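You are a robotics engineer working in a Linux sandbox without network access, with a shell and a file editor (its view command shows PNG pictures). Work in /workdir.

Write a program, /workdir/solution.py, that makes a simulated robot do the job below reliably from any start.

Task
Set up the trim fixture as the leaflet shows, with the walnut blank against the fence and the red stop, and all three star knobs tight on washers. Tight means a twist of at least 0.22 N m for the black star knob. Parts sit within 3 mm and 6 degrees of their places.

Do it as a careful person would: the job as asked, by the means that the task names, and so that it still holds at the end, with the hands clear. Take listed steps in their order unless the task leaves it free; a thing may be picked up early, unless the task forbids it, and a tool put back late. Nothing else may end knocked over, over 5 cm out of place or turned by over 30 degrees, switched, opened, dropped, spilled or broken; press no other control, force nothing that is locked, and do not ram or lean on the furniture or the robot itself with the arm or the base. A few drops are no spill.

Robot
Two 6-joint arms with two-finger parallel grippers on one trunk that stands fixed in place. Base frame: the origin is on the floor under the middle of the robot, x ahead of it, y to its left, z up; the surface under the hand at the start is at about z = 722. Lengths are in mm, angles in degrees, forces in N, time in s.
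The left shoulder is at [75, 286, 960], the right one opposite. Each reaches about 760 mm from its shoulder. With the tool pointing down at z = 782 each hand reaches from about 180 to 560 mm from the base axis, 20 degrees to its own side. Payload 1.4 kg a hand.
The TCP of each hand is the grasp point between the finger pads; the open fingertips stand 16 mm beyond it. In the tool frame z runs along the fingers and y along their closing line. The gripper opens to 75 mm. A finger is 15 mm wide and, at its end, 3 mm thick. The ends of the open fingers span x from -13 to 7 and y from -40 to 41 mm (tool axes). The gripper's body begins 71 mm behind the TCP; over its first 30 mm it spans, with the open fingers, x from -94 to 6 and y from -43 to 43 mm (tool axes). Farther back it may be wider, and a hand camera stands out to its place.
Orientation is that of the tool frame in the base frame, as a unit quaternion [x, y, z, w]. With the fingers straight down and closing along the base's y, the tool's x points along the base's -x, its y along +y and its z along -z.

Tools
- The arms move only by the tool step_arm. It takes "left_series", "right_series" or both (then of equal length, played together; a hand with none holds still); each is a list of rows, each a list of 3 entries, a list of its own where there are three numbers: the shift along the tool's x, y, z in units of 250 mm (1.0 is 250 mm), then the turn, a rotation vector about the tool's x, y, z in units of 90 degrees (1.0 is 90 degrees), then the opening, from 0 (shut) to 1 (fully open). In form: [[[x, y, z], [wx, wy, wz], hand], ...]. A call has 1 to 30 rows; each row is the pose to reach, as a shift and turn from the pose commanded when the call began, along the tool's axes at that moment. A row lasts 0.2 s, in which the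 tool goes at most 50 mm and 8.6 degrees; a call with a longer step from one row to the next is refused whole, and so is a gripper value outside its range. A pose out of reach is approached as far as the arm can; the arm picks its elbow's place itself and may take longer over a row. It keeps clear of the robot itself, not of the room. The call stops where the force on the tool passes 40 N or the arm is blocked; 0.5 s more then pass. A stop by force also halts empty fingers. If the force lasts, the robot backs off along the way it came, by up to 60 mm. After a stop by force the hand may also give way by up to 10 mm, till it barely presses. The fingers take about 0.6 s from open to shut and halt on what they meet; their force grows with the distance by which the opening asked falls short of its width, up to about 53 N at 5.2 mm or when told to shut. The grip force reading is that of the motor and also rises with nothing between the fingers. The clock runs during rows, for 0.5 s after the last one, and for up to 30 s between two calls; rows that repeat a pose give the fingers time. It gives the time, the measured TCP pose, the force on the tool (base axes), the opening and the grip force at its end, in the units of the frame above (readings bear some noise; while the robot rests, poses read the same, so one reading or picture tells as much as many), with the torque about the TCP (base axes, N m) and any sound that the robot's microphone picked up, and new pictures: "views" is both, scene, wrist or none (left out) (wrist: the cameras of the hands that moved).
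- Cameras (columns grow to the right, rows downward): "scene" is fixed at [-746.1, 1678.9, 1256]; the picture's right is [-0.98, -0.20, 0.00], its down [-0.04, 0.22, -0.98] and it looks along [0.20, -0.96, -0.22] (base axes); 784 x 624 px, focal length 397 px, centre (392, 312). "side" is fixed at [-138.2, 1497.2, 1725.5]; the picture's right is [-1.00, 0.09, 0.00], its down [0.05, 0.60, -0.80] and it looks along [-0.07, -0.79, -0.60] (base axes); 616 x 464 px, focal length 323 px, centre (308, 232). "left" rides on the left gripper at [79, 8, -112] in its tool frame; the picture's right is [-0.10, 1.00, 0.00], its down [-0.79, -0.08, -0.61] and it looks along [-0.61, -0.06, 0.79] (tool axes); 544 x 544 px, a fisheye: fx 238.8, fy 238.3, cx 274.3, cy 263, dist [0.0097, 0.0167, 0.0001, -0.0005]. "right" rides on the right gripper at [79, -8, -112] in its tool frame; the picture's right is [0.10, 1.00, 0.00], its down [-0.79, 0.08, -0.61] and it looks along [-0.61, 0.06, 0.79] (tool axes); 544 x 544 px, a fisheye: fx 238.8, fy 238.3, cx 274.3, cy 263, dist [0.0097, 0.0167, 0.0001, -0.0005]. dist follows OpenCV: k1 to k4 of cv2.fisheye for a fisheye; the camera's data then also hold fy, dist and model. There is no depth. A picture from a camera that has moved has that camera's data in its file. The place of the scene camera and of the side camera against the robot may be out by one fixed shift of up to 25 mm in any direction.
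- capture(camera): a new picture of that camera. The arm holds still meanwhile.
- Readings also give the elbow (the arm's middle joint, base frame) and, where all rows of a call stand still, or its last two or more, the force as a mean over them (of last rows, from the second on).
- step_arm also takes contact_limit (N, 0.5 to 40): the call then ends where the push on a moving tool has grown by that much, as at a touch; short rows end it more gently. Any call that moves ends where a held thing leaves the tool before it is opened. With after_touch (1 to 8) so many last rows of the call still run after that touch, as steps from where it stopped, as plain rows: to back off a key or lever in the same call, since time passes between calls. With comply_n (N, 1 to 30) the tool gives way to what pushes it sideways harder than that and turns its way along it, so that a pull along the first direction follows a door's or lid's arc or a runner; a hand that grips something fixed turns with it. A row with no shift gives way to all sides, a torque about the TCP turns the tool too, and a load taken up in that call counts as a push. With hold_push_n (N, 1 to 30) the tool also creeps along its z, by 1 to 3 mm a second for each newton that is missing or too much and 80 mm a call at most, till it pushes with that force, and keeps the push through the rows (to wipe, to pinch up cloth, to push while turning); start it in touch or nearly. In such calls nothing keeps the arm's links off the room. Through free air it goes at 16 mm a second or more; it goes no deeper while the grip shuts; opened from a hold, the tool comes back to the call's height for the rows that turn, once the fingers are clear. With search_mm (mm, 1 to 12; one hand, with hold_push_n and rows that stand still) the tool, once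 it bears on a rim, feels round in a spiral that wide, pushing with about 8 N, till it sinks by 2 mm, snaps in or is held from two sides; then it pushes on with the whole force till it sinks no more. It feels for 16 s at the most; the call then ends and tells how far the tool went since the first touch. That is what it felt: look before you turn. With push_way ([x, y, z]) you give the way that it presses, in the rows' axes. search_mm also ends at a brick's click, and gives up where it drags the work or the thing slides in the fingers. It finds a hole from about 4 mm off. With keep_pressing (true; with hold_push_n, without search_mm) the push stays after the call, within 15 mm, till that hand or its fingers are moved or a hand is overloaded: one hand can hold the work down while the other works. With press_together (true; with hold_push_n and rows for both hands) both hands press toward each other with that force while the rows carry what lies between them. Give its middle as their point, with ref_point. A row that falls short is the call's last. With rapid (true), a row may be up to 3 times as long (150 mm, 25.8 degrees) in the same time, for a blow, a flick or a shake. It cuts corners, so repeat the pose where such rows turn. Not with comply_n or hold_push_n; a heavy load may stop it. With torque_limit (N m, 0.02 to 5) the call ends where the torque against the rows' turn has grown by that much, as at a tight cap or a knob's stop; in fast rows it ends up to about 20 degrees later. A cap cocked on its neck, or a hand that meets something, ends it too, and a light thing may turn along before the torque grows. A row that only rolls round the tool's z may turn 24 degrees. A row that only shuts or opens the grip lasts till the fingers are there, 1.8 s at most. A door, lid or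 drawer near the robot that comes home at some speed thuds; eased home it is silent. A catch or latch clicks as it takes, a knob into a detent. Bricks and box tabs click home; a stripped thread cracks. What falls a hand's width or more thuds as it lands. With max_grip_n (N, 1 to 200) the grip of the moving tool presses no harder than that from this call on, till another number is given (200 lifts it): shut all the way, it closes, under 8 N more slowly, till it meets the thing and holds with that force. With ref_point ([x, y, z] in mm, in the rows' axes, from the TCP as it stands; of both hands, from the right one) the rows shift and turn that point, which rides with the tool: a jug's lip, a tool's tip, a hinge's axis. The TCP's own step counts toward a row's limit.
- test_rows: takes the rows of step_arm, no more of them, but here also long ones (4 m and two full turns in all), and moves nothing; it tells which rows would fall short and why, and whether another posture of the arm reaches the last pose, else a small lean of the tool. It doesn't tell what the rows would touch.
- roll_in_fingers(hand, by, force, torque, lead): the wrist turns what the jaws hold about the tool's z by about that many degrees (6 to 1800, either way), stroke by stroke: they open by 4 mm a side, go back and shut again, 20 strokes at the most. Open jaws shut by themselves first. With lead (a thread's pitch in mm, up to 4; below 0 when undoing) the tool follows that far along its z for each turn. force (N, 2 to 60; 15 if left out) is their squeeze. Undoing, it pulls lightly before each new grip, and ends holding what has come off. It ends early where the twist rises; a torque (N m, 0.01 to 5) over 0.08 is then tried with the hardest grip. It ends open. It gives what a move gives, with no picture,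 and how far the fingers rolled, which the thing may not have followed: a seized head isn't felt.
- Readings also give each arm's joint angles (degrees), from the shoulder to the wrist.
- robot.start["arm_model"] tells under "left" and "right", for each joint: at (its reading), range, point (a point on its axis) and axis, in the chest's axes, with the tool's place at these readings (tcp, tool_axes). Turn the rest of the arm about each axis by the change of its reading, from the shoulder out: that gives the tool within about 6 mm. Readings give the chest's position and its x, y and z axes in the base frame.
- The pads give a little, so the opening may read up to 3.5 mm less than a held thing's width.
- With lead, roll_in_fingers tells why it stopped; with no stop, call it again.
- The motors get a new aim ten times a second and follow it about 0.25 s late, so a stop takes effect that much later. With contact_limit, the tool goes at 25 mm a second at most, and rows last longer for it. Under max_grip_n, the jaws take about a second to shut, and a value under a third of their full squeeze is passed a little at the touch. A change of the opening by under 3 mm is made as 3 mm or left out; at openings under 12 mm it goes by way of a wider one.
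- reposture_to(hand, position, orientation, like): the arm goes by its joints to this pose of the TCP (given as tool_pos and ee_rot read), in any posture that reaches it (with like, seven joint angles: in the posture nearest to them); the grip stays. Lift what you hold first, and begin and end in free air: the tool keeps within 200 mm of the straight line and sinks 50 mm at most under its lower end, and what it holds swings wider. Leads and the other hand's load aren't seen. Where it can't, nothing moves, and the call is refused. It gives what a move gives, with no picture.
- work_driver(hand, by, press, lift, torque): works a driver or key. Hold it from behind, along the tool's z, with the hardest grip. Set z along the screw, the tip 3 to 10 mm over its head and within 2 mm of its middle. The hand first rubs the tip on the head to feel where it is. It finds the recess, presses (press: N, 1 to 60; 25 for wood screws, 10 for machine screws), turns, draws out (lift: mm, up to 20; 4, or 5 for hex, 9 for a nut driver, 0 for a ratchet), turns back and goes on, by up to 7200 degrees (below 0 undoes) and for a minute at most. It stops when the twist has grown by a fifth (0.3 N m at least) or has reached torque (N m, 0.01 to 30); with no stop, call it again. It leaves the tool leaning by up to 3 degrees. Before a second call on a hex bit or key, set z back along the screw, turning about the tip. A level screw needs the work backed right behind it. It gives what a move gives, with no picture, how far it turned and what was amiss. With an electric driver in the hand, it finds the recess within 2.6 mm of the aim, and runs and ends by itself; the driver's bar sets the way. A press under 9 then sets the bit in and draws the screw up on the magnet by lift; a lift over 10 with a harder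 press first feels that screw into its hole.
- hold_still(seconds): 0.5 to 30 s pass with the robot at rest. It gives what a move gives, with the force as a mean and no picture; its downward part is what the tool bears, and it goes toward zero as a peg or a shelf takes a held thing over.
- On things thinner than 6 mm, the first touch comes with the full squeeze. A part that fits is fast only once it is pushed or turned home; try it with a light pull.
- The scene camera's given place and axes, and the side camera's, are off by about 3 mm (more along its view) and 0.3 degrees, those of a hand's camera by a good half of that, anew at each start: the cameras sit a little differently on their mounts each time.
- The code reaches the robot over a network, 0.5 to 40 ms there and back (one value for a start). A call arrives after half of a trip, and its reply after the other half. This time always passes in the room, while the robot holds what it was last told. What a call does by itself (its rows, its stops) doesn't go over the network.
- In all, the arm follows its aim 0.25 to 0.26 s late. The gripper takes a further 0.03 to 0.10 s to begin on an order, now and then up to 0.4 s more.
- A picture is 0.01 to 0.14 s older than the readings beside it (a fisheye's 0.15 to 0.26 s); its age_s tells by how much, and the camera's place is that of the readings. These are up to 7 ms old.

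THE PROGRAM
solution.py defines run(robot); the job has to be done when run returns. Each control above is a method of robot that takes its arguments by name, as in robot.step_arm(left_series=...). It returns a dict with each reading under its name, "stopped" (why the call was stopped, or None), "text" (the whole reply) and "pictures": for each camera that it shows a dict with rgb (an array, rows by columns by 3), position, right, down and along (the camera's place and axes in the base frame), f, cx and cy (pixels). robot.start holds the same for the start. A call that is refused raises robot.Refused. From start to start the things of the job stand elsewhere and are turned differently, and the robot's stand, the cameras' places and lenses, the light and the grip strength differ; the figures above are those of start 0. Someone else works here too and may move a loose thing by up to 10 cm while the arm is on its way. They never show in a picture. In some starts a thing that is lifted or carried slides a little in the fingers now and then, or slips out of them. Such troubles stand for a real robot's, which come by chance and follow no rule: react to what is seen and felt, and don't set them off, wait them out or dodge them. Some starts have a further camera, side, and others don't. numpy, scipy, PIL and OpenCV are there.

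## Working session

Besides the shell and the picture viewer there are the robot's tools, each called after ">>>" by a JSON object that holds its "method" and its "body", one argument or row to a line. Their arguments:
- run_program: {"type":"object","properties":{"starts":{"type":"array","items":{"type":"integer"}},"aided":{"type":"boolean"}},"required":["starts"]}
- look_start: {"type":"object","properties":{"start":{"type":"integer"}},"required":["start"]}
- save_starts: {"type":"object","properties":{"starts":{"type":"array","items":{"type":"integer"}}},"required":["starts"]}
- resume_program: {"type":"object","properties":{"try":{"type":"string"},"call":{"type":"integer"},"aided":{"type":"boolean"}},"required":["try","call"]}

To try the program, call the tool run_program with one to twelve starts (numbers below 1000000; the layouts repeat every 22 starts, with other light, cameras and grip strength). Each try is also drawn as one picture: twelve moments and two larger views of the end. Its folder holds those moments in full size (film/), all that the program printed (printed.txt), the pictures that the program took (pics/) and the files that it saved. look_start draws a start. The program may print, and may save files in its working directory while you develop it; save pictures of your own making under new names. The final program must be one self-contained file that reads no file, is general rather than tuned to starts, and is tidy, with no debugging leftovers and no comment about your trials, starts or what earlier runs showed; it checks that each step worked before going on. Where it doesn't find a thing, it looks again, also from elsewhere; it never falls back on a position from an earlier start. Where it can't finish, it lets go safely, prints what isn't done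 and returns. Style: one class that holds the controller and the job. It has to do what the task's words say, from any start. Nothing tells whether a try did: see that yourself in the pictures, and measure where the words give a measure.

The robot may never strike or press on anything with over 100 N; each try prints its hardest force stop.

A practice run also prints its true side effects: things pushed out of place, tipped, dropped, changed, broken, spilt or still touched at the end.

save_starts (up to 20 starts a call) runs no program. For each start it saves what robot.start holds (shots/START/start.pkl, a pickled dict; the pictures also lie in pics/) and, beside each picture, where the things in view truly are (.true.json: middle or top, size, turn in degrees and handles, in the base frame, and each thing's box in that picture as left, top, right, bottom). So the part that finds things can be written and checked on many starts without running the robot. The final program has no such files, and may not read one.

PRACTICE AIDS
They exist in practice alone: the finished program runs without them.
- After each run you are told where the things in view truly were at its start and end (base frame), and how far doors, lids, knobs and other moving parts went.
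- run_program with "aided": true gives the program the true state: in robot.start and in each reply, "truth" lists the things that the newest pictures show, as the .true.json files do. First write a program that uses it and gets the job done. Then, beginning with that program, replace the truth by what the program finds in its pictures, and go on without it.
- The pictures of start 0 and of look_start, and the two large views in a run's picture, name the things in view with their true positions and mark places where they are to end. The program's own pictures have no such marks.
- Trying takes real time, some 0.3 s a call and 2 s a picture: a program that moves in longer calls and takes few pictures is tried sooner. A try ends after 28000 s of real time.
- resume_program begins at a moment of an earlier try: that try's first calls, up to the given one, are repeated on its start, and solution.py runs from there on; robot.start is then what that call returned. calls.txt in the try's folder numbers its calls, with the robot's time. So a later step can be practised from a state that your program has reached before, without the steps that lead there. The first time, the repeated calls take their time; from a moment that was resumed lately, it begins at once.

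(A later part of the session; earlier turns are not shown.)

```bash
cd /workdir; cat src/00_head.py src/10_init.py src/20_kin.py
```

```text
"""Sets up the trim fixture with two soft arms, guided by their hand cameras.

Lengths are in mm, angles in degrees and poses are 4 x 4 matrices. All planning is done in the
frame of the parts board: its origin lies on the table under the board's middle, x points away
from the robot and z up. Where the board stands, and how far each arm is from its readings, is
learnt from the pictures while the job goes on.
"""
from types import SimpleNamespace as Record

import cv2
import numpy as np
from scipy.spatial import ConvexHull
from scipy.spatial.transform import Rotation

X, Y, Z = np.eye(3)
DOWN = np.diag([-1.0, 1.0, -1.0])


def unit(v):
    return v / (np.linalg.norm(v, axis=-1, keepdims=True) + 1e-12)


def turn(vector):
    """Rotation matrices for rotation vectors."""
    vector = np.asarray(vector, float)
    flat = Rotation.from_rotvec(vector.reshape(-1, 3), degrees=True).as_matrix()
    return flat.reshape(vector.shape[:-1] + (3, 3))


def frame(place=(0, 0, 0), rotation=np.eye(3)):
    place, rotation = np.asarray(place, float), np.asarray(rotation, float)
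    pose = np.zeros(np.broadcast_shapes(place.shape[:-1], rotation.shape[:-2]) + (4, 4))
    pose[..., :3, :3], pose[..., :3, 3], pose[..., 3, 3] = rotation, place, 1
    return pose


def carry(pose, points):
    """Points of a frame, as seen from outside it."""
    points = np.asarray(points, float)
    origin = pose[..., :3, 3] if points.ndim == 1 else pose[..., None, :3, 3]
    return points @ np.swapaxes(pose[..., :3, :3], -1, -2) + origin


def nudge(pose, step):
    """The pose shifted by step[:3] and turned about its own origin by step[3:]."""
    step = np.asarray(step, float)
    return frame(pose[..., :3, 3] + step[..., :3], turn(step[..., 3:]) @ pose[..., :3, :3])


def between(start, goal):
    """The step that nudges one pose into another."""
    rotation = goal[..., :3, :3] @ np.swapaxes(start[..., :3, :3], -1, -2)
    vector = Rotation.from_matrix(rotation.reshape(-1, 3, 3)).as_rotvec(degrees=True)
    shift = goal[..., :3, 3] - start[..., :3, 3]
    return np.concatenate([shift, vector.reshape(shift.shape)], -1)


def raised(pose, height):
    return frame((0, 0, height)) @ pose


def spread(*deviations):
    """The covariance of independent errors."""
    return np.diag(np.hstack(deviations).astype(float) ** 2)


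def oblong(x0, x1, y0, y1):
    return np.array([(x0, y0), (x1, y0), (x1, y1), (x0, y1)], float)


def circle(radius, middle=(0, 0), count=24):
    angle = np.arange(count) * 2 * np.pi / count
    return np.c_[np.cos(angle), np.sin(angle)] * np.reshape(radius, (-1, 1)) + middle


def extruded(outline, low, high):
    return np.vstack([np.c_[outline, np.full(len(outline), z)] for z in (low, high)])


def convex(points):
    hull = ConvexHull(points)
    return Record(corners=hull.points[hull.vertices], planes=np.unique(hull.equations.round(6), axis=0))


def shape(prisms, holes=(), pieces=None, **more):
    """A body of upright prisms (outline, low, high) with holes (x, y, radius) and convex pieces."""
    pieces = [convex(extruded(*prism)) for prism in pieces or prisms]
    corners = np.vstack([piece.corners for piece in pieces])
    return Record(prisms=prisms, holes=holes, pieces=pieces, corners=corners,
                  radius=np.linalg.norm(corners, axis=1).max(), **more)


def bar(length, width, height, **more):
    cuts = np.linspace(-length / 2, length / 2, 5)
    sides, ends = (-width / 2, width / 2), (-height / 2, height / 2)
    return shape([(oblong(cuts[0], cuts[-1], *sides), *ends)],
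                 pieces=[(oblong(a, b, *sides), *ends) for a, b in zip(cuts, cuts[1:])], **more)


TABLE_HEIGHT = 722.0
BOARD_TOP, PLATE_TOP, STUD_TOP = 12.0, 28.9, 61.5
PIN_HOLES = [(12.7, 100.1), (12.7, -100.1)]
STUDS = [(-59.4, 80.2), (-59.4, -9.9), (-51.4, -112.2)]
STAR = circle(17.25 + 2.75 * np.cos(np.arange(48) * np.pi / 4), count=48)
COMB = np.array([(-75, 3.5), (62, 3.5), (75, 29.5), (-62, 29.5)])
SHAPES = {
    'board': shape([(oblong(-160, 160, -400, 400), 0, BOARD_TOP)]),
    'plate': shape([(oblong(-104.6, 35, -150, 150), BOARD_TOP, PLATE_TOP)], [(*at, 5.3) for at in PIN_HOLES]),
    'stud': shape([(circle(4), PLATE_TOP, STUD_TOP - 1)]),
    'pin block': shape([(oblong(-13.7, 13.7, -35.7, 35.7), BOARD_TOP, 26)]),
    'washer rail': shape([(oblong(-74.8, 74.8, -4, 4), BOARD_TOP, 20)]),
    'pin': shape([(circle(5), -24.6, 24.6)], mass=0.033),
    'fence': bar(280, 30, 30, holes=[(100, 0, 5.3), (-100, 0, 5.3)], mass=0.17),
    'stop': shape([(oblong(-22, 22, -35, 35), -8, 8)], [(0, -13, 4.4)], mass=0.05),
    'blank': bar(220, 12, 20, mass=0.035),
    'featherboard': shape([(np.vstack([oblong(-75, 75, -29.5, 3.5)[:3], COMB[[1, 2, 3, 0]]]), -8, 8)],
                          [(45, -14.6, 4.6), (-45, -14.6, 4.6)],
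                          [(oblong(-75, 75, -29.5, 3.5), -8, 8), (COMB, -8, 8)], mass=0.12),
    'washer': shape([(circle(12), -1.5, 1.5)], [(0, 0, 4.5)], mass=0.009),
    'knob': shape([(circle(9.5), -12, -1), (STAR, -1, 12)], [(0, 0, 4)],
                  [(circle(9.5), -12, -1), (STAR[4::8], -1, 12)]
                  + [(STAR[(np.r_[-3:4, 21:28] + first) % 48], -1, 12) for first in (0, 8, 16)], mass=0.025),
}
FIXED = [('board', (0, 0)), ('plate', (0, 0)), ('pin block', (-85, -345)), ('washer rail', (-30, -262))]
FIXED += [('stud', at) for at in STUDS]

COUNTS = {'featherboard': 1, 'stop': 1, 'fence': 1, 'blank': 1, 'knob': 3, 'pin': 2, 'washer': 3}
PIN_SEATS = [frame((*at, 42)) for at in PIN_HOLES]
HOLDERS = {'pin': [frame((-85, y, 37)) for y in (-323, -367)] + PIN_SEATS,
           'washer': [frame((x, -262, 21.5)) for x in (-85, -30, 25)]}
LEAST_LIKENESS = {'featherboard': 0.3, 'stop': 0.25, 'fence': 0.2, 'blank': 0.2, 'knob': 0.15, 'pin': 0.2, 'washer': 0.35}

TABLE = np.array([(-390, -515), (260, 650)])
LEAFLET_FOOT = 172
LEAFLET = [np.array([(LEAFLET_FOOT + z / 1.45, y + side, z) for z in (0, 60, 280) for side in (0, 40)])
           for y in range(-220, 220, 40)]
RELIEF_MIDDLE = np.array([450, 700])


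def resting(kind, *tilts):
    """The poses in which a part lies on the level z = 0 after these turns."""
    rotations = turn(np.array(tilts, float))
    return [frame((0, 0, -(SHAPES[kind].corners @ rotation[2]).min()), rotation) for rotation in rotations]


ROUND = ('pin', 'washer', 'knob')
HALF_TURNS = turn(180 * np.vstack([np.zeros(3), Y, X, Z]))
ROUND_TURNS = (turn(np.arange(0, 180, 15)[:, None] * Z)[:, None] @ HALF_TURNS).reshape(-1, 3, 3)
EQUAL_TURNS = {'pin': ROUND_TURNS, 'washer': ROUND_TURNS, 'knob': turn(np.arange(0, 360, 60)[:, None] * Z),
               'fence': HALF_TURNS, 'blank': HALF_TURNS, 'stop': HALF_TURNS[:2], 'featherboard': HALF_TURNS[:1]}
RESTS = {'pin': resting('pin', 0 * X, 90 * Y), 'washer': resting('washer', 0 * X),
         'knob': resting('knob', 0 * X, 53 * X, 90 * X, 180 * X), 'fence': resting('fence', 0 * X, 90 * X),
         'blank': resting('blank', 0 * X, 90 * X), 'stop': resting('stop', 0 * X),
         'featherboard': resting('featherboard', 0 * X)}

# Grips: the turn of the closing line from the part's y, the width, the point held, and a cost.
GRIPS = {'pin': [(0, 10, (0, 0, 15), 0)],
         'washer': [(0, 24, (0, 0, 0), 0)],
         'knob': [(0, 35, (0, 0, 5.5), 0), (90, 40, (0, 0, 5.5), 0.5)],
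         'fence': [(0, 30, (x, 0, 2), (x / 35) ** 2) for x in range(-60, 61, 15)],
         'blank': [(0, 12, (x, 0, 1), (x / 60) ** 2) for x in range(-80, 81, 20)],
         'stop': [(90, 44, (0, y, 2), (y / 30) ** 2) for y in (-12, 0, 12)] + [(0, 70, (0, 0, 2), 3)],
         'featherboard': [(0, 59, (x, 0, 2), (x / 30) ** 2) for x in range(-45, 46, 15)]}
# Where on the pads that point may lie: tool x and z, and a cost.
PADS = {'pin': [(-1, 5, 0)], 'washer': [(0, 11.5, 0), (0, 14.3, 1), (4, 14.5, 1.5), (-5, 14.5, 1.5)],
        'knob': [(-0.5, 9, 0), (0, 12.5, 0.7)], 'fence': [(-2, 3, 0)], 'blank': [(-1, 8, 0)],
        'stop': [(-0.5, 9, 0), (0, 11, 0.3)], 'featherboard': [(-0.5, 9, 0), (0, 11, 0.3)]}

# Colours, as soft bounds on sums of log(R/B), log(R/G) and log brightness, all against the board's grey,
# and of log brightness against what lies around.
TINTS = {'stop': [((0, 1, 0, 0), 0.42, 9, 0.1), ((-0.6, 1, 0, 0), 0.05, 9, 0.05)],
         'featherboard': [((1, 0, 0, 0), 0.8, 9, 0.15), ((-0.09, 1, 0, 0), -9, 0.165, 0.025)],
         'fence': [((1, 0, 0, 0), 0.26, 1.1, 0.22), ((-0.36, 1, 0, 0), -9, 0.085, 0.025),
                   ((1.5, 0, 1, 0), -0.1, 9, 0.2)],
         'blank': [((0, 1, 0, 0), 0.08, 0.6, 0.04), ((-0.36, 1, 0, 0), 0.075, 0.25, 0.025),
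                   ((1.2, 0, 1, 0), -9, 0.6, 0.1)],
         'pin': [((1, 0, 0, 0), 0.8, 9, 0.1), ((-0.09, 1, 0, 0), 0.09, 0.45, 0.03), ((0, 0, 1, 0), -1.3, 9, 0.2)],
         'knob': [((0, 0, 0, 1), -9, -0.45, 0.25), ((1, 0, 0, 0), -9, 0.4, 0.1)]}

# How a part goes on: its heights over the seat where it enters and where it is let go,
# and how many mm a degree of its turn matters.
FITS = {'pin': (12, 0, 0.02), 'fence': (38, 2, 1.8), 'stop': (33, 2, 0.5), 'blank': (0, 0, 0.7),
        'featherboard': (33, 19, 0.9), 'washer': (17, 5, 0.02), 'knob': (14, 14, 0.02)}
JAW_ROOM = 6
GRIP_FORCE = 200
CARRY_COST = 3
RELAY_COST = {'pin': 6}

# Cuts through a finger, from its tip back: tool z, the span in x, and the span in y from its pad.
FINGER = [(16, -8, 7, 0, 3), (-12, -36, 8, 0, 5), (-55, -84, 11, 0, 23), (-71, -95, 11, 0, 24)]
HAND = [(oblong(-94, 8, -44, 44), -101, -68), (circle(30, (-44, 0), 12), -215, -101),
        (oblong(-150, -70, -32, 32), -220, -150)]
CAMERA_BODY = (oblong(74, 110, -26, 26), -140, -104)

JOINTS = [0, 1, 3, 4, 5, 6]
STIFFNESS = np.radians([80, 80, 80, 10, 10, 10])
FRICTION = np.array([0.45, 1.4, 0.8, 0.85, 0.8, 0.75])
PULSE_START = np.array([0.62, 1.8, 1.05, 0.95, 1.0, 0.88])
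PULSE_GAIN = np.array([0.8, 0.9, 0.9, 0.65, 0.7, 0.75])
PULSE_EFFORT = np.array([0.2, 0.35, 0.35, 0.02, 0.02, 0.02])
JOINT_SETS = np.arange(1, 64)[:, None] >> np.arange(6) & 1

# An arm's hidden errors, where they lie in its estimate, and how large they may be.
OFFSET, SAG, SCALE, STAND, MOUNT, LOCAL = (slice(start, start + 6) for start in range(0, 36, 6))
LOCAL_ERROR = spread([0.8] * 3, [0.25] * 3)
HIDDEN_ERROR = spread([2.0] * 6, [0, 0.15, 0.25, 0.6, 0.6, 0.6], [0.5] * 6, [25, 25, 6, 0.4, 0.4, 2],
                      [1.3] * 3, [0.15] * 3, np.sqrt(np.diag(LOCAL_ERROR)))


class Mishap(Exception):
    """A step did not go as it should."""


class TrimFixture:
    """The controller of both arms and the job that they do."""

    def __init__(self, robot):
        self.robot = robot
        self.reply = robot.start
        self.random = np.random.default_rng(0)
        self.arms = [self.new_arm(name) for name in ('left', 'right')]
        self.fixed = [self.new_thing(kind, frame((*at, 0))) for kind, at in FIXED]
        self.parts = []
        self.hand_clouds = {}

    def new_arm(self, name):
        start = self.robot.start
        model = start['arm_model'][name]
        chest = frame(start['chest position'], np.transpose(start['chest axes']))
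        home = frame(model['tcp'], Rotation.from_matrix(np.transpose(model['tool_axes'])).as_matrix())
        arm = Record(name=name, side=1 if name == 'left' else -1, home=chest @ home,
                     at=np.array(model['at'])[JOINTS], limits=np.array(model['range'])[JOINTS].T,
                     points=carry(chest, np.array(model['point'])[JOINTS]),
                     axes=unit(np.array(model['axis'])[JOINTS] @ chest[:3, :3].T),
                     stand=frame(), hidden=np.zeros(36), doubt=HIDDEN_ERROR.copy(),
                     pulse=np.tile(PULSE_START, (2, 1)), opening=75.0, held=None)
        self.read(arm)
        arm.seen_at = arm.joints
        arm.aim = self.forward(arm, arm.joints).pose
        picture = start['pictures'][name]
        axes = np.transpose([picture['right'], picture['down'], picture['along']])
        arm.mount = np.linalg.inv(arm.aim) @ frame(picture['position'], Rotation.from_matrix(axes).as_matrix())
        return arm

    @staticmethod
    def new_thing(kind, pose):
        return Record(kind=kind, shape=SHAPES[kind], pose=pose, placed=False)

    # Kinematics

    @staticmethod
    def forward(arm, joints, stand=frame()):
        """The tool's pose and Jacobian and the joints' points and axes, for any stack of angles."""
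        steps = turn((joints - arm.at)[..., None] * arm.axes)
        links = frame(arm.points - (steps @ arm.points[..., None])[..., 0], steps)
        chain, points, axes = stand, [], []
        for index in range(6):
            chain = chain @ links[..., index, :, :]
            points.append(carry(chain, arm.points[index]))
            axes.append(chain[..., :3, :3] @ arm.axes[index])
        pose, points, axes = chain @ arm.home, np.stack(points, -2), np.stack(axes, -2)
        sweep = np.radians(np.cross(axes, pose[..., None, :3, 3] - points))
        return Record(pose=pose, points=points, axes=axes,
                      jacobian=np.swapaxes(np.concatenate([sweep, axes], -1), -1, -2))

    @staticmethod
    def torques(state, place, force, first=6):
        """What a force at a place asks of the first so many joints, in N m."""
        moments = np.cross(place[..., None, :] - state.points, force) / 1000
        return (moments * state.axes).sum(-1) * (np.arange(6) < first)

    def bending(self, arm, joints):
        """How far the true joint angles lie from their readings, and the terms that make that up."""
        state = self.forward(arm, joints)
        points = np.moveaxis(state.points, -2, 0)
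        masses = [(1.0, (points[1] + points[2]) / 2, 2), (0.9, (points[2] + points[3]) / 2, 3),
                  (0.5, points[4], 5), (0.8, carry(state.pose, (-44, 0, -100)), 6)]
        load = sum(self.torques(state, place, -9.81 * mass * Z, first) for mass, place, first in masses)
        travel = (joints - (0, 50, 65, 55, 90, 0)) / 60
        return arm.hidden[OFFSET] + arm.hidden[SAG] * load + arm.hidden[SCALE] * travel, load, travel

    def state(self, arm, joints=None):
        """Where the arm truly is on the board at these readings, as far as that is known."""
        joints = arm.joints if joints is None else joints
        state = self.forward(arm, joints + self.bending(arm, joints)[0], self.stand(arm))
        state.pose = nudge(state.pose, arm.hidden[LOCAL])
        return state

    @staticmethod
    def stand(arm):
        return nudge(arm.stand, arm.hidden[STAND])

    def tool(self, arm):
        return self.state(arm).pose

    def camera(self, arm):
        return self.tool(arm) @ nudge(arm.mount, arm.hidden[MOUNT])

    def inverse(self, arm, poses, near=None):
        """The readings that bring the tool to these poses, and how many degrees of room they leave."""
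        stand, poses = self.stand(arm), nudge(poses, -arm.hidden[LOCAL])
        if near is None:
            local = np.linalg.inv(stand) @ poses
            wrist = carry(local, (-44, 0, -160)) - arm.points[0]
            bearing = np.degrees(np.arctan2(wrist[..., 1], wrist[..., 0]))
            heading = np.degrees(np.arctan2(-local[..., 0, 1], local[..., 1, 1]))
            near = np.zeros(poses.shape[:-2] + (6,)) + (0, 55, 70, 55, 90, 0)
            near[..., 0], near[..., 5] = -arm.side * bearing, arm.side * ((heading - bearing + 180) % 360 - 180)
        joints = np.array(np.broadcast_to(near, poses.shape[:-2] + (6,)))
        low, high = arm.limits + self.bending(arm, arm.joints)[0]
        low[2] = 28
        weights = np.array([1, 1, 1, 4, 4, 4])
        for _ in range(14):
            state = self.forward(arm, joints, stand)
            error = between(state.pose, poses) * weights
            if np.abs(error).max() < 0.01:
                break
            slope = state.jacobian * weights[:, None]
            back = np.swapaxes(slope, -1, -2)
            step = np.linalg.solve(back @ slope + 0.003 * np.eye(6), back @ error[..., None])[..., 0]
            joints = np.clip(joints + step / np.maximum(1, np.abs(step).max(-1, keepdims=True) / 25), low, high)
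        room = np.minimum(joints - low, high - joints)
        room = np.minimum(room.min(-1), np.maximum(room[..., 2] - 7, 0))
        room = np.where(np.abs(error).max(-1) < 0.3, room, -1)
        return joints - self.bending(arm, joints - self.bending(arm, joints)[0])[0], room

    def camera_slope(self, arm):
        """How the camera's pose changes with each of the arm's hidden errors."""
        state, stand, camera = self.state(arm), self.stand(arm), self.camera(arm)
        _, load, travel = self.bending(arm, arm.joints)

        def about(pivot, axes):
            lever = np.radians(np.cross(axes.T, camera[:3, 3] - pivot).T)
            return np.block([[axes, lever], [np.zeros((3, 3)), axes]])

        at_tool = about(state.pose[:3, 3], np.eye(3))
        by_joint = at_tool @ state.jacobian
        return np.hstack([by_joint, by_joint * load, by_joint * travel, about(stand[:3, 3], np.eye(3)),
                          about(camera[:3, 3], state.pose[:3, :3]), at_tool])

    @staticmethod
    def forget(arm):
        """Lets the local part of the arm's error fade with the way gone since its last picture."""
        kept = np.ones(36)
        kept[LOCAL] = 0.9 * np.exp(-np.abs(arm.joints - arm.seen_at).max() / 30)
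        arm.hidden = arm.hidden * kept
        arm.doubt = arm.doubt * np.outer(kept, kept)
        arm.doubt[LOCAL, LOCAL] += LOCAL_ERROR * (1 - kept[-1] ** 2)
        arm.seen_at = arm.joints
```

```bash
cd /workdir; cat src/30_motion.py src/40_vision.py
```

```text
    # Motion

    def read(self, arm):
        """Takes the arm's readings from the last reply; the tool's place sharpens its rounded angles."""
        joints = np.array(self.reply[arm.name + '_joint angles'], float)[JOINTS]
        state = self.forward(arm, joints)
        slope = state.jacobian[:3]
        miss = self.reply[arm.name + '_tool_pos'] - state.pose[:3, 3]
        arm.joints = joints + slope.T @ np.linalg.solve(slope @ slope.T + 6 * np.eye(3), miss)
        arm.width = self.reply[arm.name + '_width']
        arm.force = np.array(self.reply[arm.name + '_contact_force'])

    def take_aim(self, arm, joints):
        """Sends the arm to an absolute aim, so that the program knows what the motors were told."""
        arm.aim = self.forward(arm, joints).pose
        self.robot.reposture_to(hand=arm.name, position=arm.aim[:3, 3].tolist(),
                                orientation=Rotation.from_matrix(arm.aim[:3, :3]).as_quat().tolist())
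        self.reply = self.robot.hold_still(seconds=0.5)
        self.read(arm)

    def play(self, arm, rows, **options):
        """Plays rows of joint aims, with what the held part weighs made up for."""
        rows = np.array(rows)
        if arm.held:
            rows -= self.torques(self.state(arm), arm.held.pose[:3, 3], -9.81 * arm.held.shape.mass * Z) / STIFFNESS
        aims = self.forward(arm, np.clip(rows, arm.limits[0] + 0.3, arm.limits[1] - 0.3)).pose
        for first in range(0, len(aims), 30):
            self.send(arm, aims[first:first + 30], **options)

    def send(self, arm, aims, views='none', **options):
        steps = between(frame(), np.linalg.inv(arm.aim) @ np.array(aims))
        series = [[(step[:3] / 250).tolist(), (step[3:] / 90).tolist(), arm.opening / 75] for step in steps]
        self.reply = self.robot.step_arm(**{arm.name + '_series': series}, views=views, rapid=True, **options)
        arm.aim = aims[-1]
        self.read(arm)
        if arm.held:
            arm.held.pose = self.camera(arm) @ arm.grasp
        if self.reply['stopped']:
            reason = self.reply['stopped']
            self.take_aim(arm, arm.joints - (0, 2, 0, 0, 0, 0))
            raise Mishap(f'the {arm.name} arm was stopped: {reason}')

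    def rows_along(self, arm, waypoints, speed):
        """Rows through joint waypoints that start and end gently and lead each joint by its friction."""
        waypoints = np.array(waypoints)
        poses = self.forward(arm, waypoints).pose
        lengths = np.maximum(np.linalg.norm(np.diff(poses[:, :3, 3], axis=0), axis=1),
                             np.abs(np.diff(waypoints, axis=0)).max(1) * 4) + 1e-6
        along = np.r_[0, np.cumsum(lengths)]
        phase = np.linspace(0, 1, int(along[-1] / speed) + 4)
        eased = along[-1] * (phase - 0.7 * np.sin(2 * np.pi * phase) / (2 * np.pi))
        rows = np.transpose([np.interp(eased, along, column) for column in waypoints.T])
        half = (len(rows) + 1) // 2
        ways = np.array([rows[min(index + 2, len(rows) - 1)] - rows[max(index - half // 2 - 2, 0)]
                         for index in range(len(rows))])
        whole = waypoints[-1] - waypoints[0]
        ways = np.where(np.abs(ways) > 0.15, ways, whole * (np.abs(whole) > 0.15))
        return list(rows + np.sign(ways) * FRICTION)

    def follow(self, arm, *legs):
        """Moves through legs of (joint waypoints, mm a row) and leaves the motors slack at the end."""
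        rows, joints = [], arm.joints
        for waypoints, speed in legs:
            rows += self.rows_along(arm, [joints, *waypoints], speed)
            joints = waypoints[-1]
        self.play(arm, rows + [rows[-1]] * 2 + [joints])

    def line(self, arm, goal, start=None, near=None):
        """Joint waypoints on a straight line, as far as the arm reaches along it."""
        start = self.tool(arm) if start is None else start
        poses = nudge(start, between(start, goal) * np.linspace(0.2, 1, 5)[:, None])
        joints, room = self.inverse(arm, poses, arm.joints if near is None else near)
        return joints if room.min() >= 0 else joints[:max(1, np.argmax(room < 0))]

    def slide(self, arm, goal, speed=12):
        self.follow(arm, (self.line(arm, goal), speed))

    def travel(self, arm, goal):
        """Goes to these joint angles over everything on the table."""
        ground = self.relief(12, [arm.held])
        points = np.vstack([self.hand_points(arm.opening), self.held_points(arm)])
        phase = np.linspace(0, 1, 21)[1:, None]
        for arch in (0, 4, 8, 14, 22, 32):
            path = arm.joints + (goal - arm.joints) * np.clip(phase * 1.25 - 0.125, 0, 1)
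            path[:, 1] -= arch * np.minimum(1, 10 * np.minimum(phase, 1 - phase))[:, 0]
            gaps = self.clearance(ground, self.state(arm, np.vstack([arm.joints, path])).pose, points)
            distance = np.abs(goal - arm.joints).max()
            if gaps[2:-2].min() > min(30, min(gaps[0], gaps[-1]) - 2 + distance):
                break
        self.follow(arm, (path, 45))

    def pulse(self, arm, error, point, spin=0.5, height=0.5):
        """Corrects a small error of a point that rides with the tool, by one kick of the joints.

        The wrist's joints take fine steps and the large ones coarse steps, so those join in only where it pays.
        """
        state = self.state(arm)
        slope = state.jacobian.copy()
        slope[:3] += np.radians(np.cross(slope[3:].T, point - state.pose[:3, 3]).T)
        weights = np.array([1, 1, height, 0.6, 0.6, spin])
        slopes, error = slope * weights[:, None] * JOINT_SETS[:, None], error * weights
        back = np.swapaxes(slopes, 1, 2)
        steps = np.linalg.solve(back @ slopes + 0.02 * np.eye(6), back @ error[:, None])
        best = np.argmin((((slopes @ steps)[..., 0] - error) ** 2).sum(1) + JOINT_SETS @ PULSE_EFFORT)
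        step, used = steps[best, :, 0], JOINT_SETS[best]
        start, way, size = arm.joints, np.sign(step) * used, np.abs(step)
        if size.max() > 2.5:
            self.follow(arm, ([start + step], 10))
            return
        row, column = (way > 0).astype(int), np.arange(6)
        kick = start + way * (arm.pulse[row, column] + size + (1 / PULSE_GAIN - 1) * np.minimum(size, 0.8))
        self.play(arm, [start, kick, kick, start + step])
        gone = (arm.joints - start) * way
        short = np.where(gone < 0.03, np.maximum(size, 0.2), size - gone)
        learnt = arm.pulse[row, column] + 0.5 * np.clip(short, -0.5, 0.5) * used
        arm.pulse[row, column] = np.clip(learnt, 0.5 * PULSE_START, 2 * PULSE_START)

    def settle(self, arm, goal, across=1.0, upright=1.5, tries=5):
        """Brings the tool to a pose close by, going by the readings."""
        for _ in range(tries):
            tool = self.tool(arm)
            error = between(tool, goal)
            if np.hypot(*error[:2]) < across and abs(error[2]) < upright and np.abs(error[3:]).max() < 1.2:
                break
            self.pulse(arm, error, tool[:3, 3], height=across / upright)

    def grip(self, arm, opening, force=200):
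        arm.opening = float(np.clip(opening, 0, 75))
        self.send(arm, [arm.aim] * 5, max_grip_n=force)

    def look(self, arm):
        """Takes a picture with the arm at rest and finds the camera in it."""
        self.send(arm, [arm.aim], views='wrist')
        self.forget(arm)
        view = self.new_view(arm, self.reply['pictures'][arm.name])
        self.locate(view)
        if arm.held:
            arm.held.pose = self.camera(arm) @ arm.grasp
        return view

    # Pictures

    @staticmethod
    def project(view, points):
        local = (points - view.pose[:3, 3]) @ view.pose[:3, :3]
        across = np.hypot(local[..., 0], local[..., 1]) + 1e-9
        angle = np.minimum(np.arctan2(across, local[..., 2]), 1.8)
        radius = angle * np.polyval(view.lens, angle ** 2)
        return local[..., :2] * (radius / across)[..., None] * view.focal + view.centre

    @staticmethod
    def rays(view, pixels):
        flat = (pixels - view.centre) / view.focal
        angle = radius = np.hypot(flat[..., 0], flat[..., 1]) + 1e-9
        for _ in range(6):
            angle = radius / np.polyval(view.lens, angle ** 2)
        local = np.concatenate([flat * (np.sin(angle) / radius)[..., None], np.cos(angle)[..., None]], -1)
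        return local @ view.pose[:3, :3].T

    def on_level(self, view, pixels, height):
        """Where the rays through these pixels meet a level."""
        rays, eye = self.rays(view, pixels), view.pose[:3, 3]
        return eye + rays * ((height - eye[2]) / np.minimum(rays[..., 2], -1e-3))[..., None]

    @staticmethod
    def sample(image, pixels):
        grid = pixels.reshape(len(pixels), -1, 2).astype(np.float32)
        values = cv2.remap(image, grid, None, cv2.INTER_LINEAR, borderMode=cv2.BORDER_CONSTANT)
        return values.reshape(pixels.shape[:-1] + image.shape[2:])

    def cover(self, view, pieces, margin=0):
        """The pixels that these convex clouds of points cover."""
        mask = np.zeros(view.image.shape[:2], np.uint8)
        for piece in pieces:
            outline = cv2.convexHull((self.project(view, piece) * 16).astype(np.int32))
            cv2.fillConvexPoly(mask, outline, 1, shift=4)
        return cv2.dilate(mask, np.ones((2 * margin + 1,) * 2, np.uint8)) > 0

    @staticmethod
    def finger_pieces(width):
        pieces = []
        for side in (1, -1):
            cuts = [np.c_[oblong(x0, x1, y0, y1) + (0, width / 2), np.full(4, z)] * (1, side, 1)
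                    for z, x0, x1, y0, y1 in FINGER]
            pieces += [np.vstack(pair) for pair in zip(cuts, cuts[1:])]
        return pieces

    def new_view(self, arm, picture):
        """A picture of a hand camera, with the pixels that the hand itself leaves free."""
        view = Record(arm=arm, pose=self.camera(arm), lens=np.r_[picture['dist'][::-1], 1], tints={},
                      focal=np.array([picture['f'], picture['fy']]), centre=np.array([picture['cx'], picture['cy']]),
                      image=cv2.GaussianBlur(picture['rgb'].astype(np.float32), (0, 0), 0.6))
        rows, columns = np.indices(view.image.shape[:2])
        inside = np.hypot(columns - view.centre[0], rows - view.centre[1]) < 1.09 * view.focal[0]
        carriage = oblong(-95, 11, -arm.width / 2 - 24, max(44, arm.width / 2 + 24)) * (1, arm.side)
        hand = self.finger_pieces(arm.width) + [extruded(*prism) for prism in HAND + [(carriage, -72, -63)]]
        view.free = inside & ~self.cover(view, [carry(self.tool(arm), piece) for piece in hand], 4)
        return view

    def tint(self, view, kind):
        """How much each pixel has the colour of this kind of part, from 0 to 1."""
        if not view.tints:
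            grid = np.stack(np.meshgrid(np.arange(-150, 151, 10), np.arange(-390, 391, 10), [BOARD_TOP]), -1)
            grid = grid.reshape(-1, 3)
            pixels = self.project(view, grid[~self.hidden_by(self.fixed[1], view.pose[:3, 3], grid, 3)])
            colours = self.sample(view.image, pixels)[self.sample(view.free.astype(np.float32), pixels) > 0.99]
            grey = np.median(colours, 0) if len(colours) > 20 else np.full(3, 120.0)
            red, green, blue = np.moveaxis(np.log((view.image + 2) / (grey + 2)), -1, 0).astype(np.float32)
            bright = np.maximum(red, blue)
            around = cv2.morphologyEx(cv2.blur(bright, (5, 5)), cv2.MORPH_CLOSE, np.ones((65, 65), np.uint8))
            view.tints[None] = np.dstack([red - blue, red - green, bright, bright - around.clip(-0.6, 0.1)])
            slope = np.hypot(*np.gradient(green))
            view.tints['washer'] = slope ** 2 / (slope ** 2 + 0.035 ** 2)
        if kind not in view.tints:
            tint = 1
            for weights, low, high, soft in TINTS[kind]:
                value = view.tints[None] @ np.float32(weights)
                tint = tint * np.clip(0.5 + np.minimum(value - low, high - value) / (2 * soft), 0, 1)
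            view.tints[kind] = tint
        return view.tints[kind]

    # Edges

    @staticmethod
    def edges(thing, eye):
        """Short lengths of the edges that face the eye: middles, ways, and kinds.

        Kind 1 is part of the outline and 2 the rim of a hole; both have their inside on the left.
        """
        eye = carry(np.linalg.inv(thing.pose), eye)
        runs = []
        for outline, low, high in thing.shape.prisms:
            ahead = np.roll(outline, -1, 0)
            way = unit(ahead - outline)
            front = ((eye[:2] - outline) * way[:, ::-1] * (1, -1)).sum(1) > 0
            for level, sense, facing in ((high, 1, eye[2] > high), (low, -1, eye[2] < low)):
                ends = [np.c_[points, np.full(len(points), level)][front | facing] for points in (outline, ahead)]
                runs.append((*ends[::sense if facing else -sense], (front != facing)[front | facing]))
            before = np.roll(front, 1)
            sharp = (way * np.roll(way, 1, 0)).sum(1) < 0.6
            shown = (front != before) | (front & sharp & (len(outline) < 12))
            heights = np.where(before[shown, None], (low, high), (high, low)).T
            runs.append((*(np.c_[outline[shown], z] for z in heights), (front != before)[shown]))
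        top, bottom = thing.shape.corners[:, 2].max(), thing.shape.corners[:, 2].min()
        for x, y, radius in thing.shape.holes:
            rim = np.c_[circle(radius, (x, y), 16), np.full(16, top if eye[2] > top else bottom)]
            runs.append((rim, np.roll(rim, -1 if eye[2] > top else 1, 0), np.full(16, 2)))
        starts, ends, kinds = (np.concatenate(column) for column in zip(*runs))
        counts = np.maximum(1, np.linalg.norm(ends - starts, axis=1) // (2.9 + thing.shape.radius / 200)).astype(int)
        run = np.repeat(np.arange(len(counts)), counts)
        ways = (ends - starts)[run] / counts[run, None]
        middles = starts[run] + ways * (np.arange(len(run)) - (np.cumsum(counts) - counts)[run] + 0.5)[:, None]
        return carry(thing.pose, middles), ways @ thing.pose[:3, :3].T, kinds[run]

    @staticmethod
    def hidden_by(thing, eye, points, margin):
        """Which points lie behind or within the thing, made thicker by the margin."""
        back = np.linalg.inv(thing.pose)
        eye, points = carry(back, eye), carry(back, points)
        hidden = np.zeros(len(points), bool)
        near = np.linalg.norm(np.cross(unit(points - eye), eye), axis=1) < thing.shape.radius + 2
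        for piece in thing.shape.pieces if near.any() else ():
            normals = piece.planes[:, :3]
            rate = (points[near] - eye) @ normals.T
            cross = (margin - piece.planes[:, 3] - normals @ eye) / np.where(np.abs(rate) < 1e-9, 1e-9, rate)
            hidden[near] |= np.where(rate < 0, cross, 0).max(1) < np.where(rate >= 0, cross, 1).min(1).clip(max=1)
        return hidden

    def probe(self, view, things, pivot, doubt):
        """Seeks the visible edges of these things in the picture, each across its own way."""
        eye = view.pose[:3, 3]
        found = [self.edges(thing, eye) for thing in things]
        names = np.repeat([thing.kind for thing in things], [len(points) for points, _, _ in found])
        points, ways, kinds = (np.concatenate(column) for column in zip(*found))
        free = view.free.astype(np.float32)
        shown = (self.sample(free, self.project(view, points)) > 0.5) & ((names != 'board') | (points[:, 2] > 11))
        for other in self.fixed + self.parts + things[:1]:
            loose = all(other is not thing for thing in things + self.fixed)
            margin = 1.0 if loose and things[0] is self.fixed[0] else -0.3
            shown[shown] = ~self.hidden_by(other, eye, points[shown], margin) if shown.any() else False
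        if not shown.any():
            return None
        points, ways, kinds, names = points[shown], ways[shown], kinds[shown], names[shown]
        pixels = self.project(view, points)
        along = (self.project(view, points + ways / 100) - pixels) * 100
        share = np.minimum(1, np.linalg.norm(along, axis=1) / 4)
        along = unit(along)
        across = along[:, ::-1] * (-1, 1)
        slope = ((self.project(view, points + np.eye(3)[:, None] / 100) - pixels) * across).sum(-1).T * 100
        slope = np.c_[slope, np.radians(np.cross(points - pivot, slope))]
        reach = int(np.clip(2.5 * np.percentile(np.sqrt((slope @ doubt * slope).sum(1)), 80), 4, 60))
        offsets = np.arange(-reach - 2.0, reach + 3)
        line = pixels[:, None] + across[:, None] * offsets[:, None]
        colour = sum(self.sample(view.image, line + side * along[:, None]) for side in (-1.3, 0, 1.3)) / 3
        change = (colour[:, 2:] - colour[:, :-2]) / 2
        strength = np.sqrt((change ** 2).mean(-1) + 3 * change.var(-1))
        outward_lighter = ((kinds == 2) & (names != 'washer')) | ((kinds == 1) & (names == 'stud'))
        strength[outward_lighter] = change[outward_lighter].mean(-1)
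        strength[names == 'board'] = change[names == 'board'] @ (0.8, 0, -0.8)
        strength = np.maximum(strength, 0) * (self.sample(free, line[:, 1:-1]) > 0.99)
        before, here, after = strength[:, :-2], strength[:, 1:-1], strength[:, 2:]
        peaks = (here > before) & (here >= after) & (before > 0) & (after > 0)
        contrast = peaks * here / (colour[:, 2:-2].mean(-1) + 25)
        weight = contrast ** 2 / (contrast ** 2 + 0.03 ** 2) * (contrast > 0.01)
        if things[0].kind in TINTS:
            tint = self.sample(self.tint(view, things[0].kind), line)
            inner, outer = tint[:, :-4], tint[:, 4:]
            weight *= np.where(kinds[:, None] == 1, 0.15 + 0.85 * inner * (1 - 0.7 * outer), 0.7)
        best = np.argsort(-weight * (1 + contrast), 1)[:, :4]
        shift = offsets[2:-2] + np.clip((before - after) / 2 / np.minimum(before - 2 * here + after, -1e-9), -0.5, 0.5)
        return Record(shift=np.take_along_axis(shift, best, 1), weight=np.take_along_axis(weight, best, 1),
                      share=share, slope=slope, reach=np.full(len(share), reach))

    @staticmethod
    def agreement(edges, steps, blur):
        misfit = edges.shift - (steps @ edges.slope.T)[..., None]
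        return edges.weight * edges.share[:, None] / (1 + (misfit / blur) ** 2) ** 2

    def descend(self, edges, step, mean, sureness, blurs):
        """Robust least squares from one first guess: the step, its information, and its merit."""
        rows = np.arange(len(edges.share))
        for blur in blurs:
            agreement = self.agreement(edges, step, blur)
            best = agreement.argmax(1)
            weighted = edges.slope.T * agreement[rows, best] / 0.8 ** 2
            information = weighted @ edges.slope
            step = np.linalg.solve(information + sureness, weighted @ edges.shift[rows, best] + sureness @ mean)
        merit = self.agreement(edges, step, blurs[-1]).max(1).sum()
        return Record(step=step, information=information, merit=merit, count=edges.share.sum(),
                      rank=merit - (step - mean) @ sureness @ (step - mean) / 2)

    def align(self, views, things, pivot, doubt):
        """Finds the motion about the pivot that lays the things' edges on those in the pictures."""
        sureness, moved, fit = np.linalg.inv(doubt), frame(pivot), None
        for _ in range(4):
            back = frame(pivot) @ np.linalg.inv(moved)
            probes = [self.probe(Record(**{**vars(view), 'pose': back @ view.pose}), things, pivot, doubt)
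                      for view in views]
            probes = [vars(probe) for probe in probes if probe]
            if not probes:
                return None
            edges = Record(**{key: np.concatenate([probe[key] for probe in probes]) for key in probes[0]})
            mean, reach = between(frame(pivot), back @ frame(pivot)), edges.reach.max()
            if reach > 5:
                guesses = self.random.multivariate_normal(np.zeros(6), doubt, 20 * reach + 100)
                guesses[0] = 0
                few = Record(**{key: value[::1 + len(value) // 300] for key, value in vars(edges).items()})
                order = np.argsort(-self.agreement(few, guesses, reach / 5).max(-1).sum(-1))[:10]
                fits = [self.descend(edges, guess, mean, sureness, np.geomspace(reach * 0.3, 1.5, 8))
                        for guess in guesses[order]]
                fit = max(fits, key=lambda candidate: candidate.rank)
            else:
                fit = self.descend(edges, np.zeros(6), mean, sureness, [2, 1.5, 1, 1, 0.8, 0.8])
            moved = moved @ frame(fit.step[:3], turn(fit.step[3:]))
            doubt = doubt / 9
            if reach <= 5 and np.abs(edges.slope @ fit.step).max() < 0.7:
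                break
        fit.motion = moved @ np.linalg.inv(frame(pivot))
        return fit

    def locate(self, view):
        """Finds the camera by the board's edges, and learns the arm's errors from that."""
        arm = view.arm
        slope = self.camera_slope(arm)
        expected = slope @ arm.doubt @ slope.T
        fit = self.align([view], self.fixed, view.pose[:3, 3], expected)
        view.located = bool(fit) and fit.merit > max(25, 0.15 * fit.count)
        if view.located:
            found = np.linalg.inv(fit.motion) @ view.pose
            noise = np.linalg.inv(fit.information + 1e-6 * np.eye(6)) * 2
            gain = arm.doubt @ slope.T @ np.linalg.inv(expected)
            for _ in range(2):
                arm.hidden = arm.hidden + gain @ between(self.camera(arm), found)
            arm.doubt = arm.doubt - arm.doubt @ slope.T @ np.linalg.solve(expected + noise, slope @ arm.doubt)
            view.pose = found
        return fit

    def find_board(self, views):
        """Seeks the grey board on the wooden table; the pose found is in the views' own frame."""
        cell = 6
        xs, ys = np.arange(150, 960, cell), np.arange(-900, 901, cell)
        grid = np.stack(np.meshgrid(xs, ys, [TABLE_HEIGHT + BOARD_TOP], indexing='ij'), -1)[:, :, 0]
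        greyness = 0
        for view in views:
            pixels = self.project(view, grid)
            colour = self.sample(view.image, pixels)
            warmth = (colour[..., 0] - colour[..., 2]) / (colour[..., 0] + colour[..., 2] + 20)
            light = colour.mean(-1) * (self.sample(view.free.astype(np.float32), pixels) > 0.99)
            usable = light > 0.4 * np.percentile(light, 95)
            low, high = np.percentile(warmth[usable], (5, 60))
            greyness = greyness + np.clip(((low + high) / 2 - warmth) / (high - low) * 3, -1, 1) * usable
        offsets = np.stack(np.meshgrid(*[np.arange(-80, 81) * cell] * 2, [0], indexing='ij'), -1)[:, :, 0]
        found = []
        for yaw in range(-45, 46, 3):
            beyond = (np.abs(offsets @ turn(yaw * Z)) - (160, 400, 100)).max(-1)
            template = np.select([beyond < -50, beyond < 0, beyond < 50], [0.3, 1, -1]).astype(np.float32)
            match = cv2.filter2D(greyness.astype(np.float32), -1, template, borderType=cv2.BORDER_CONSTANT)
            row, column = np.unravel_index(match.argmax(), match.shape)
            found.append((match.max() / np.abs(template).sum(), xs[row], ys[column], yaw))
        match, x, y, yaw = max(found)
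        return frame((x, y, TABLE_HEIGHT), turn(yaw * Z)), match

    def refine(self, part, views, doubt):
        """Fits a part's pose to its edges in the pictures."""
        fit = self.align(views, [part], part.pose[:3, 3], doubt)
        if fit:
            part.pose = fit.motion @ part.pose
        return fit
```

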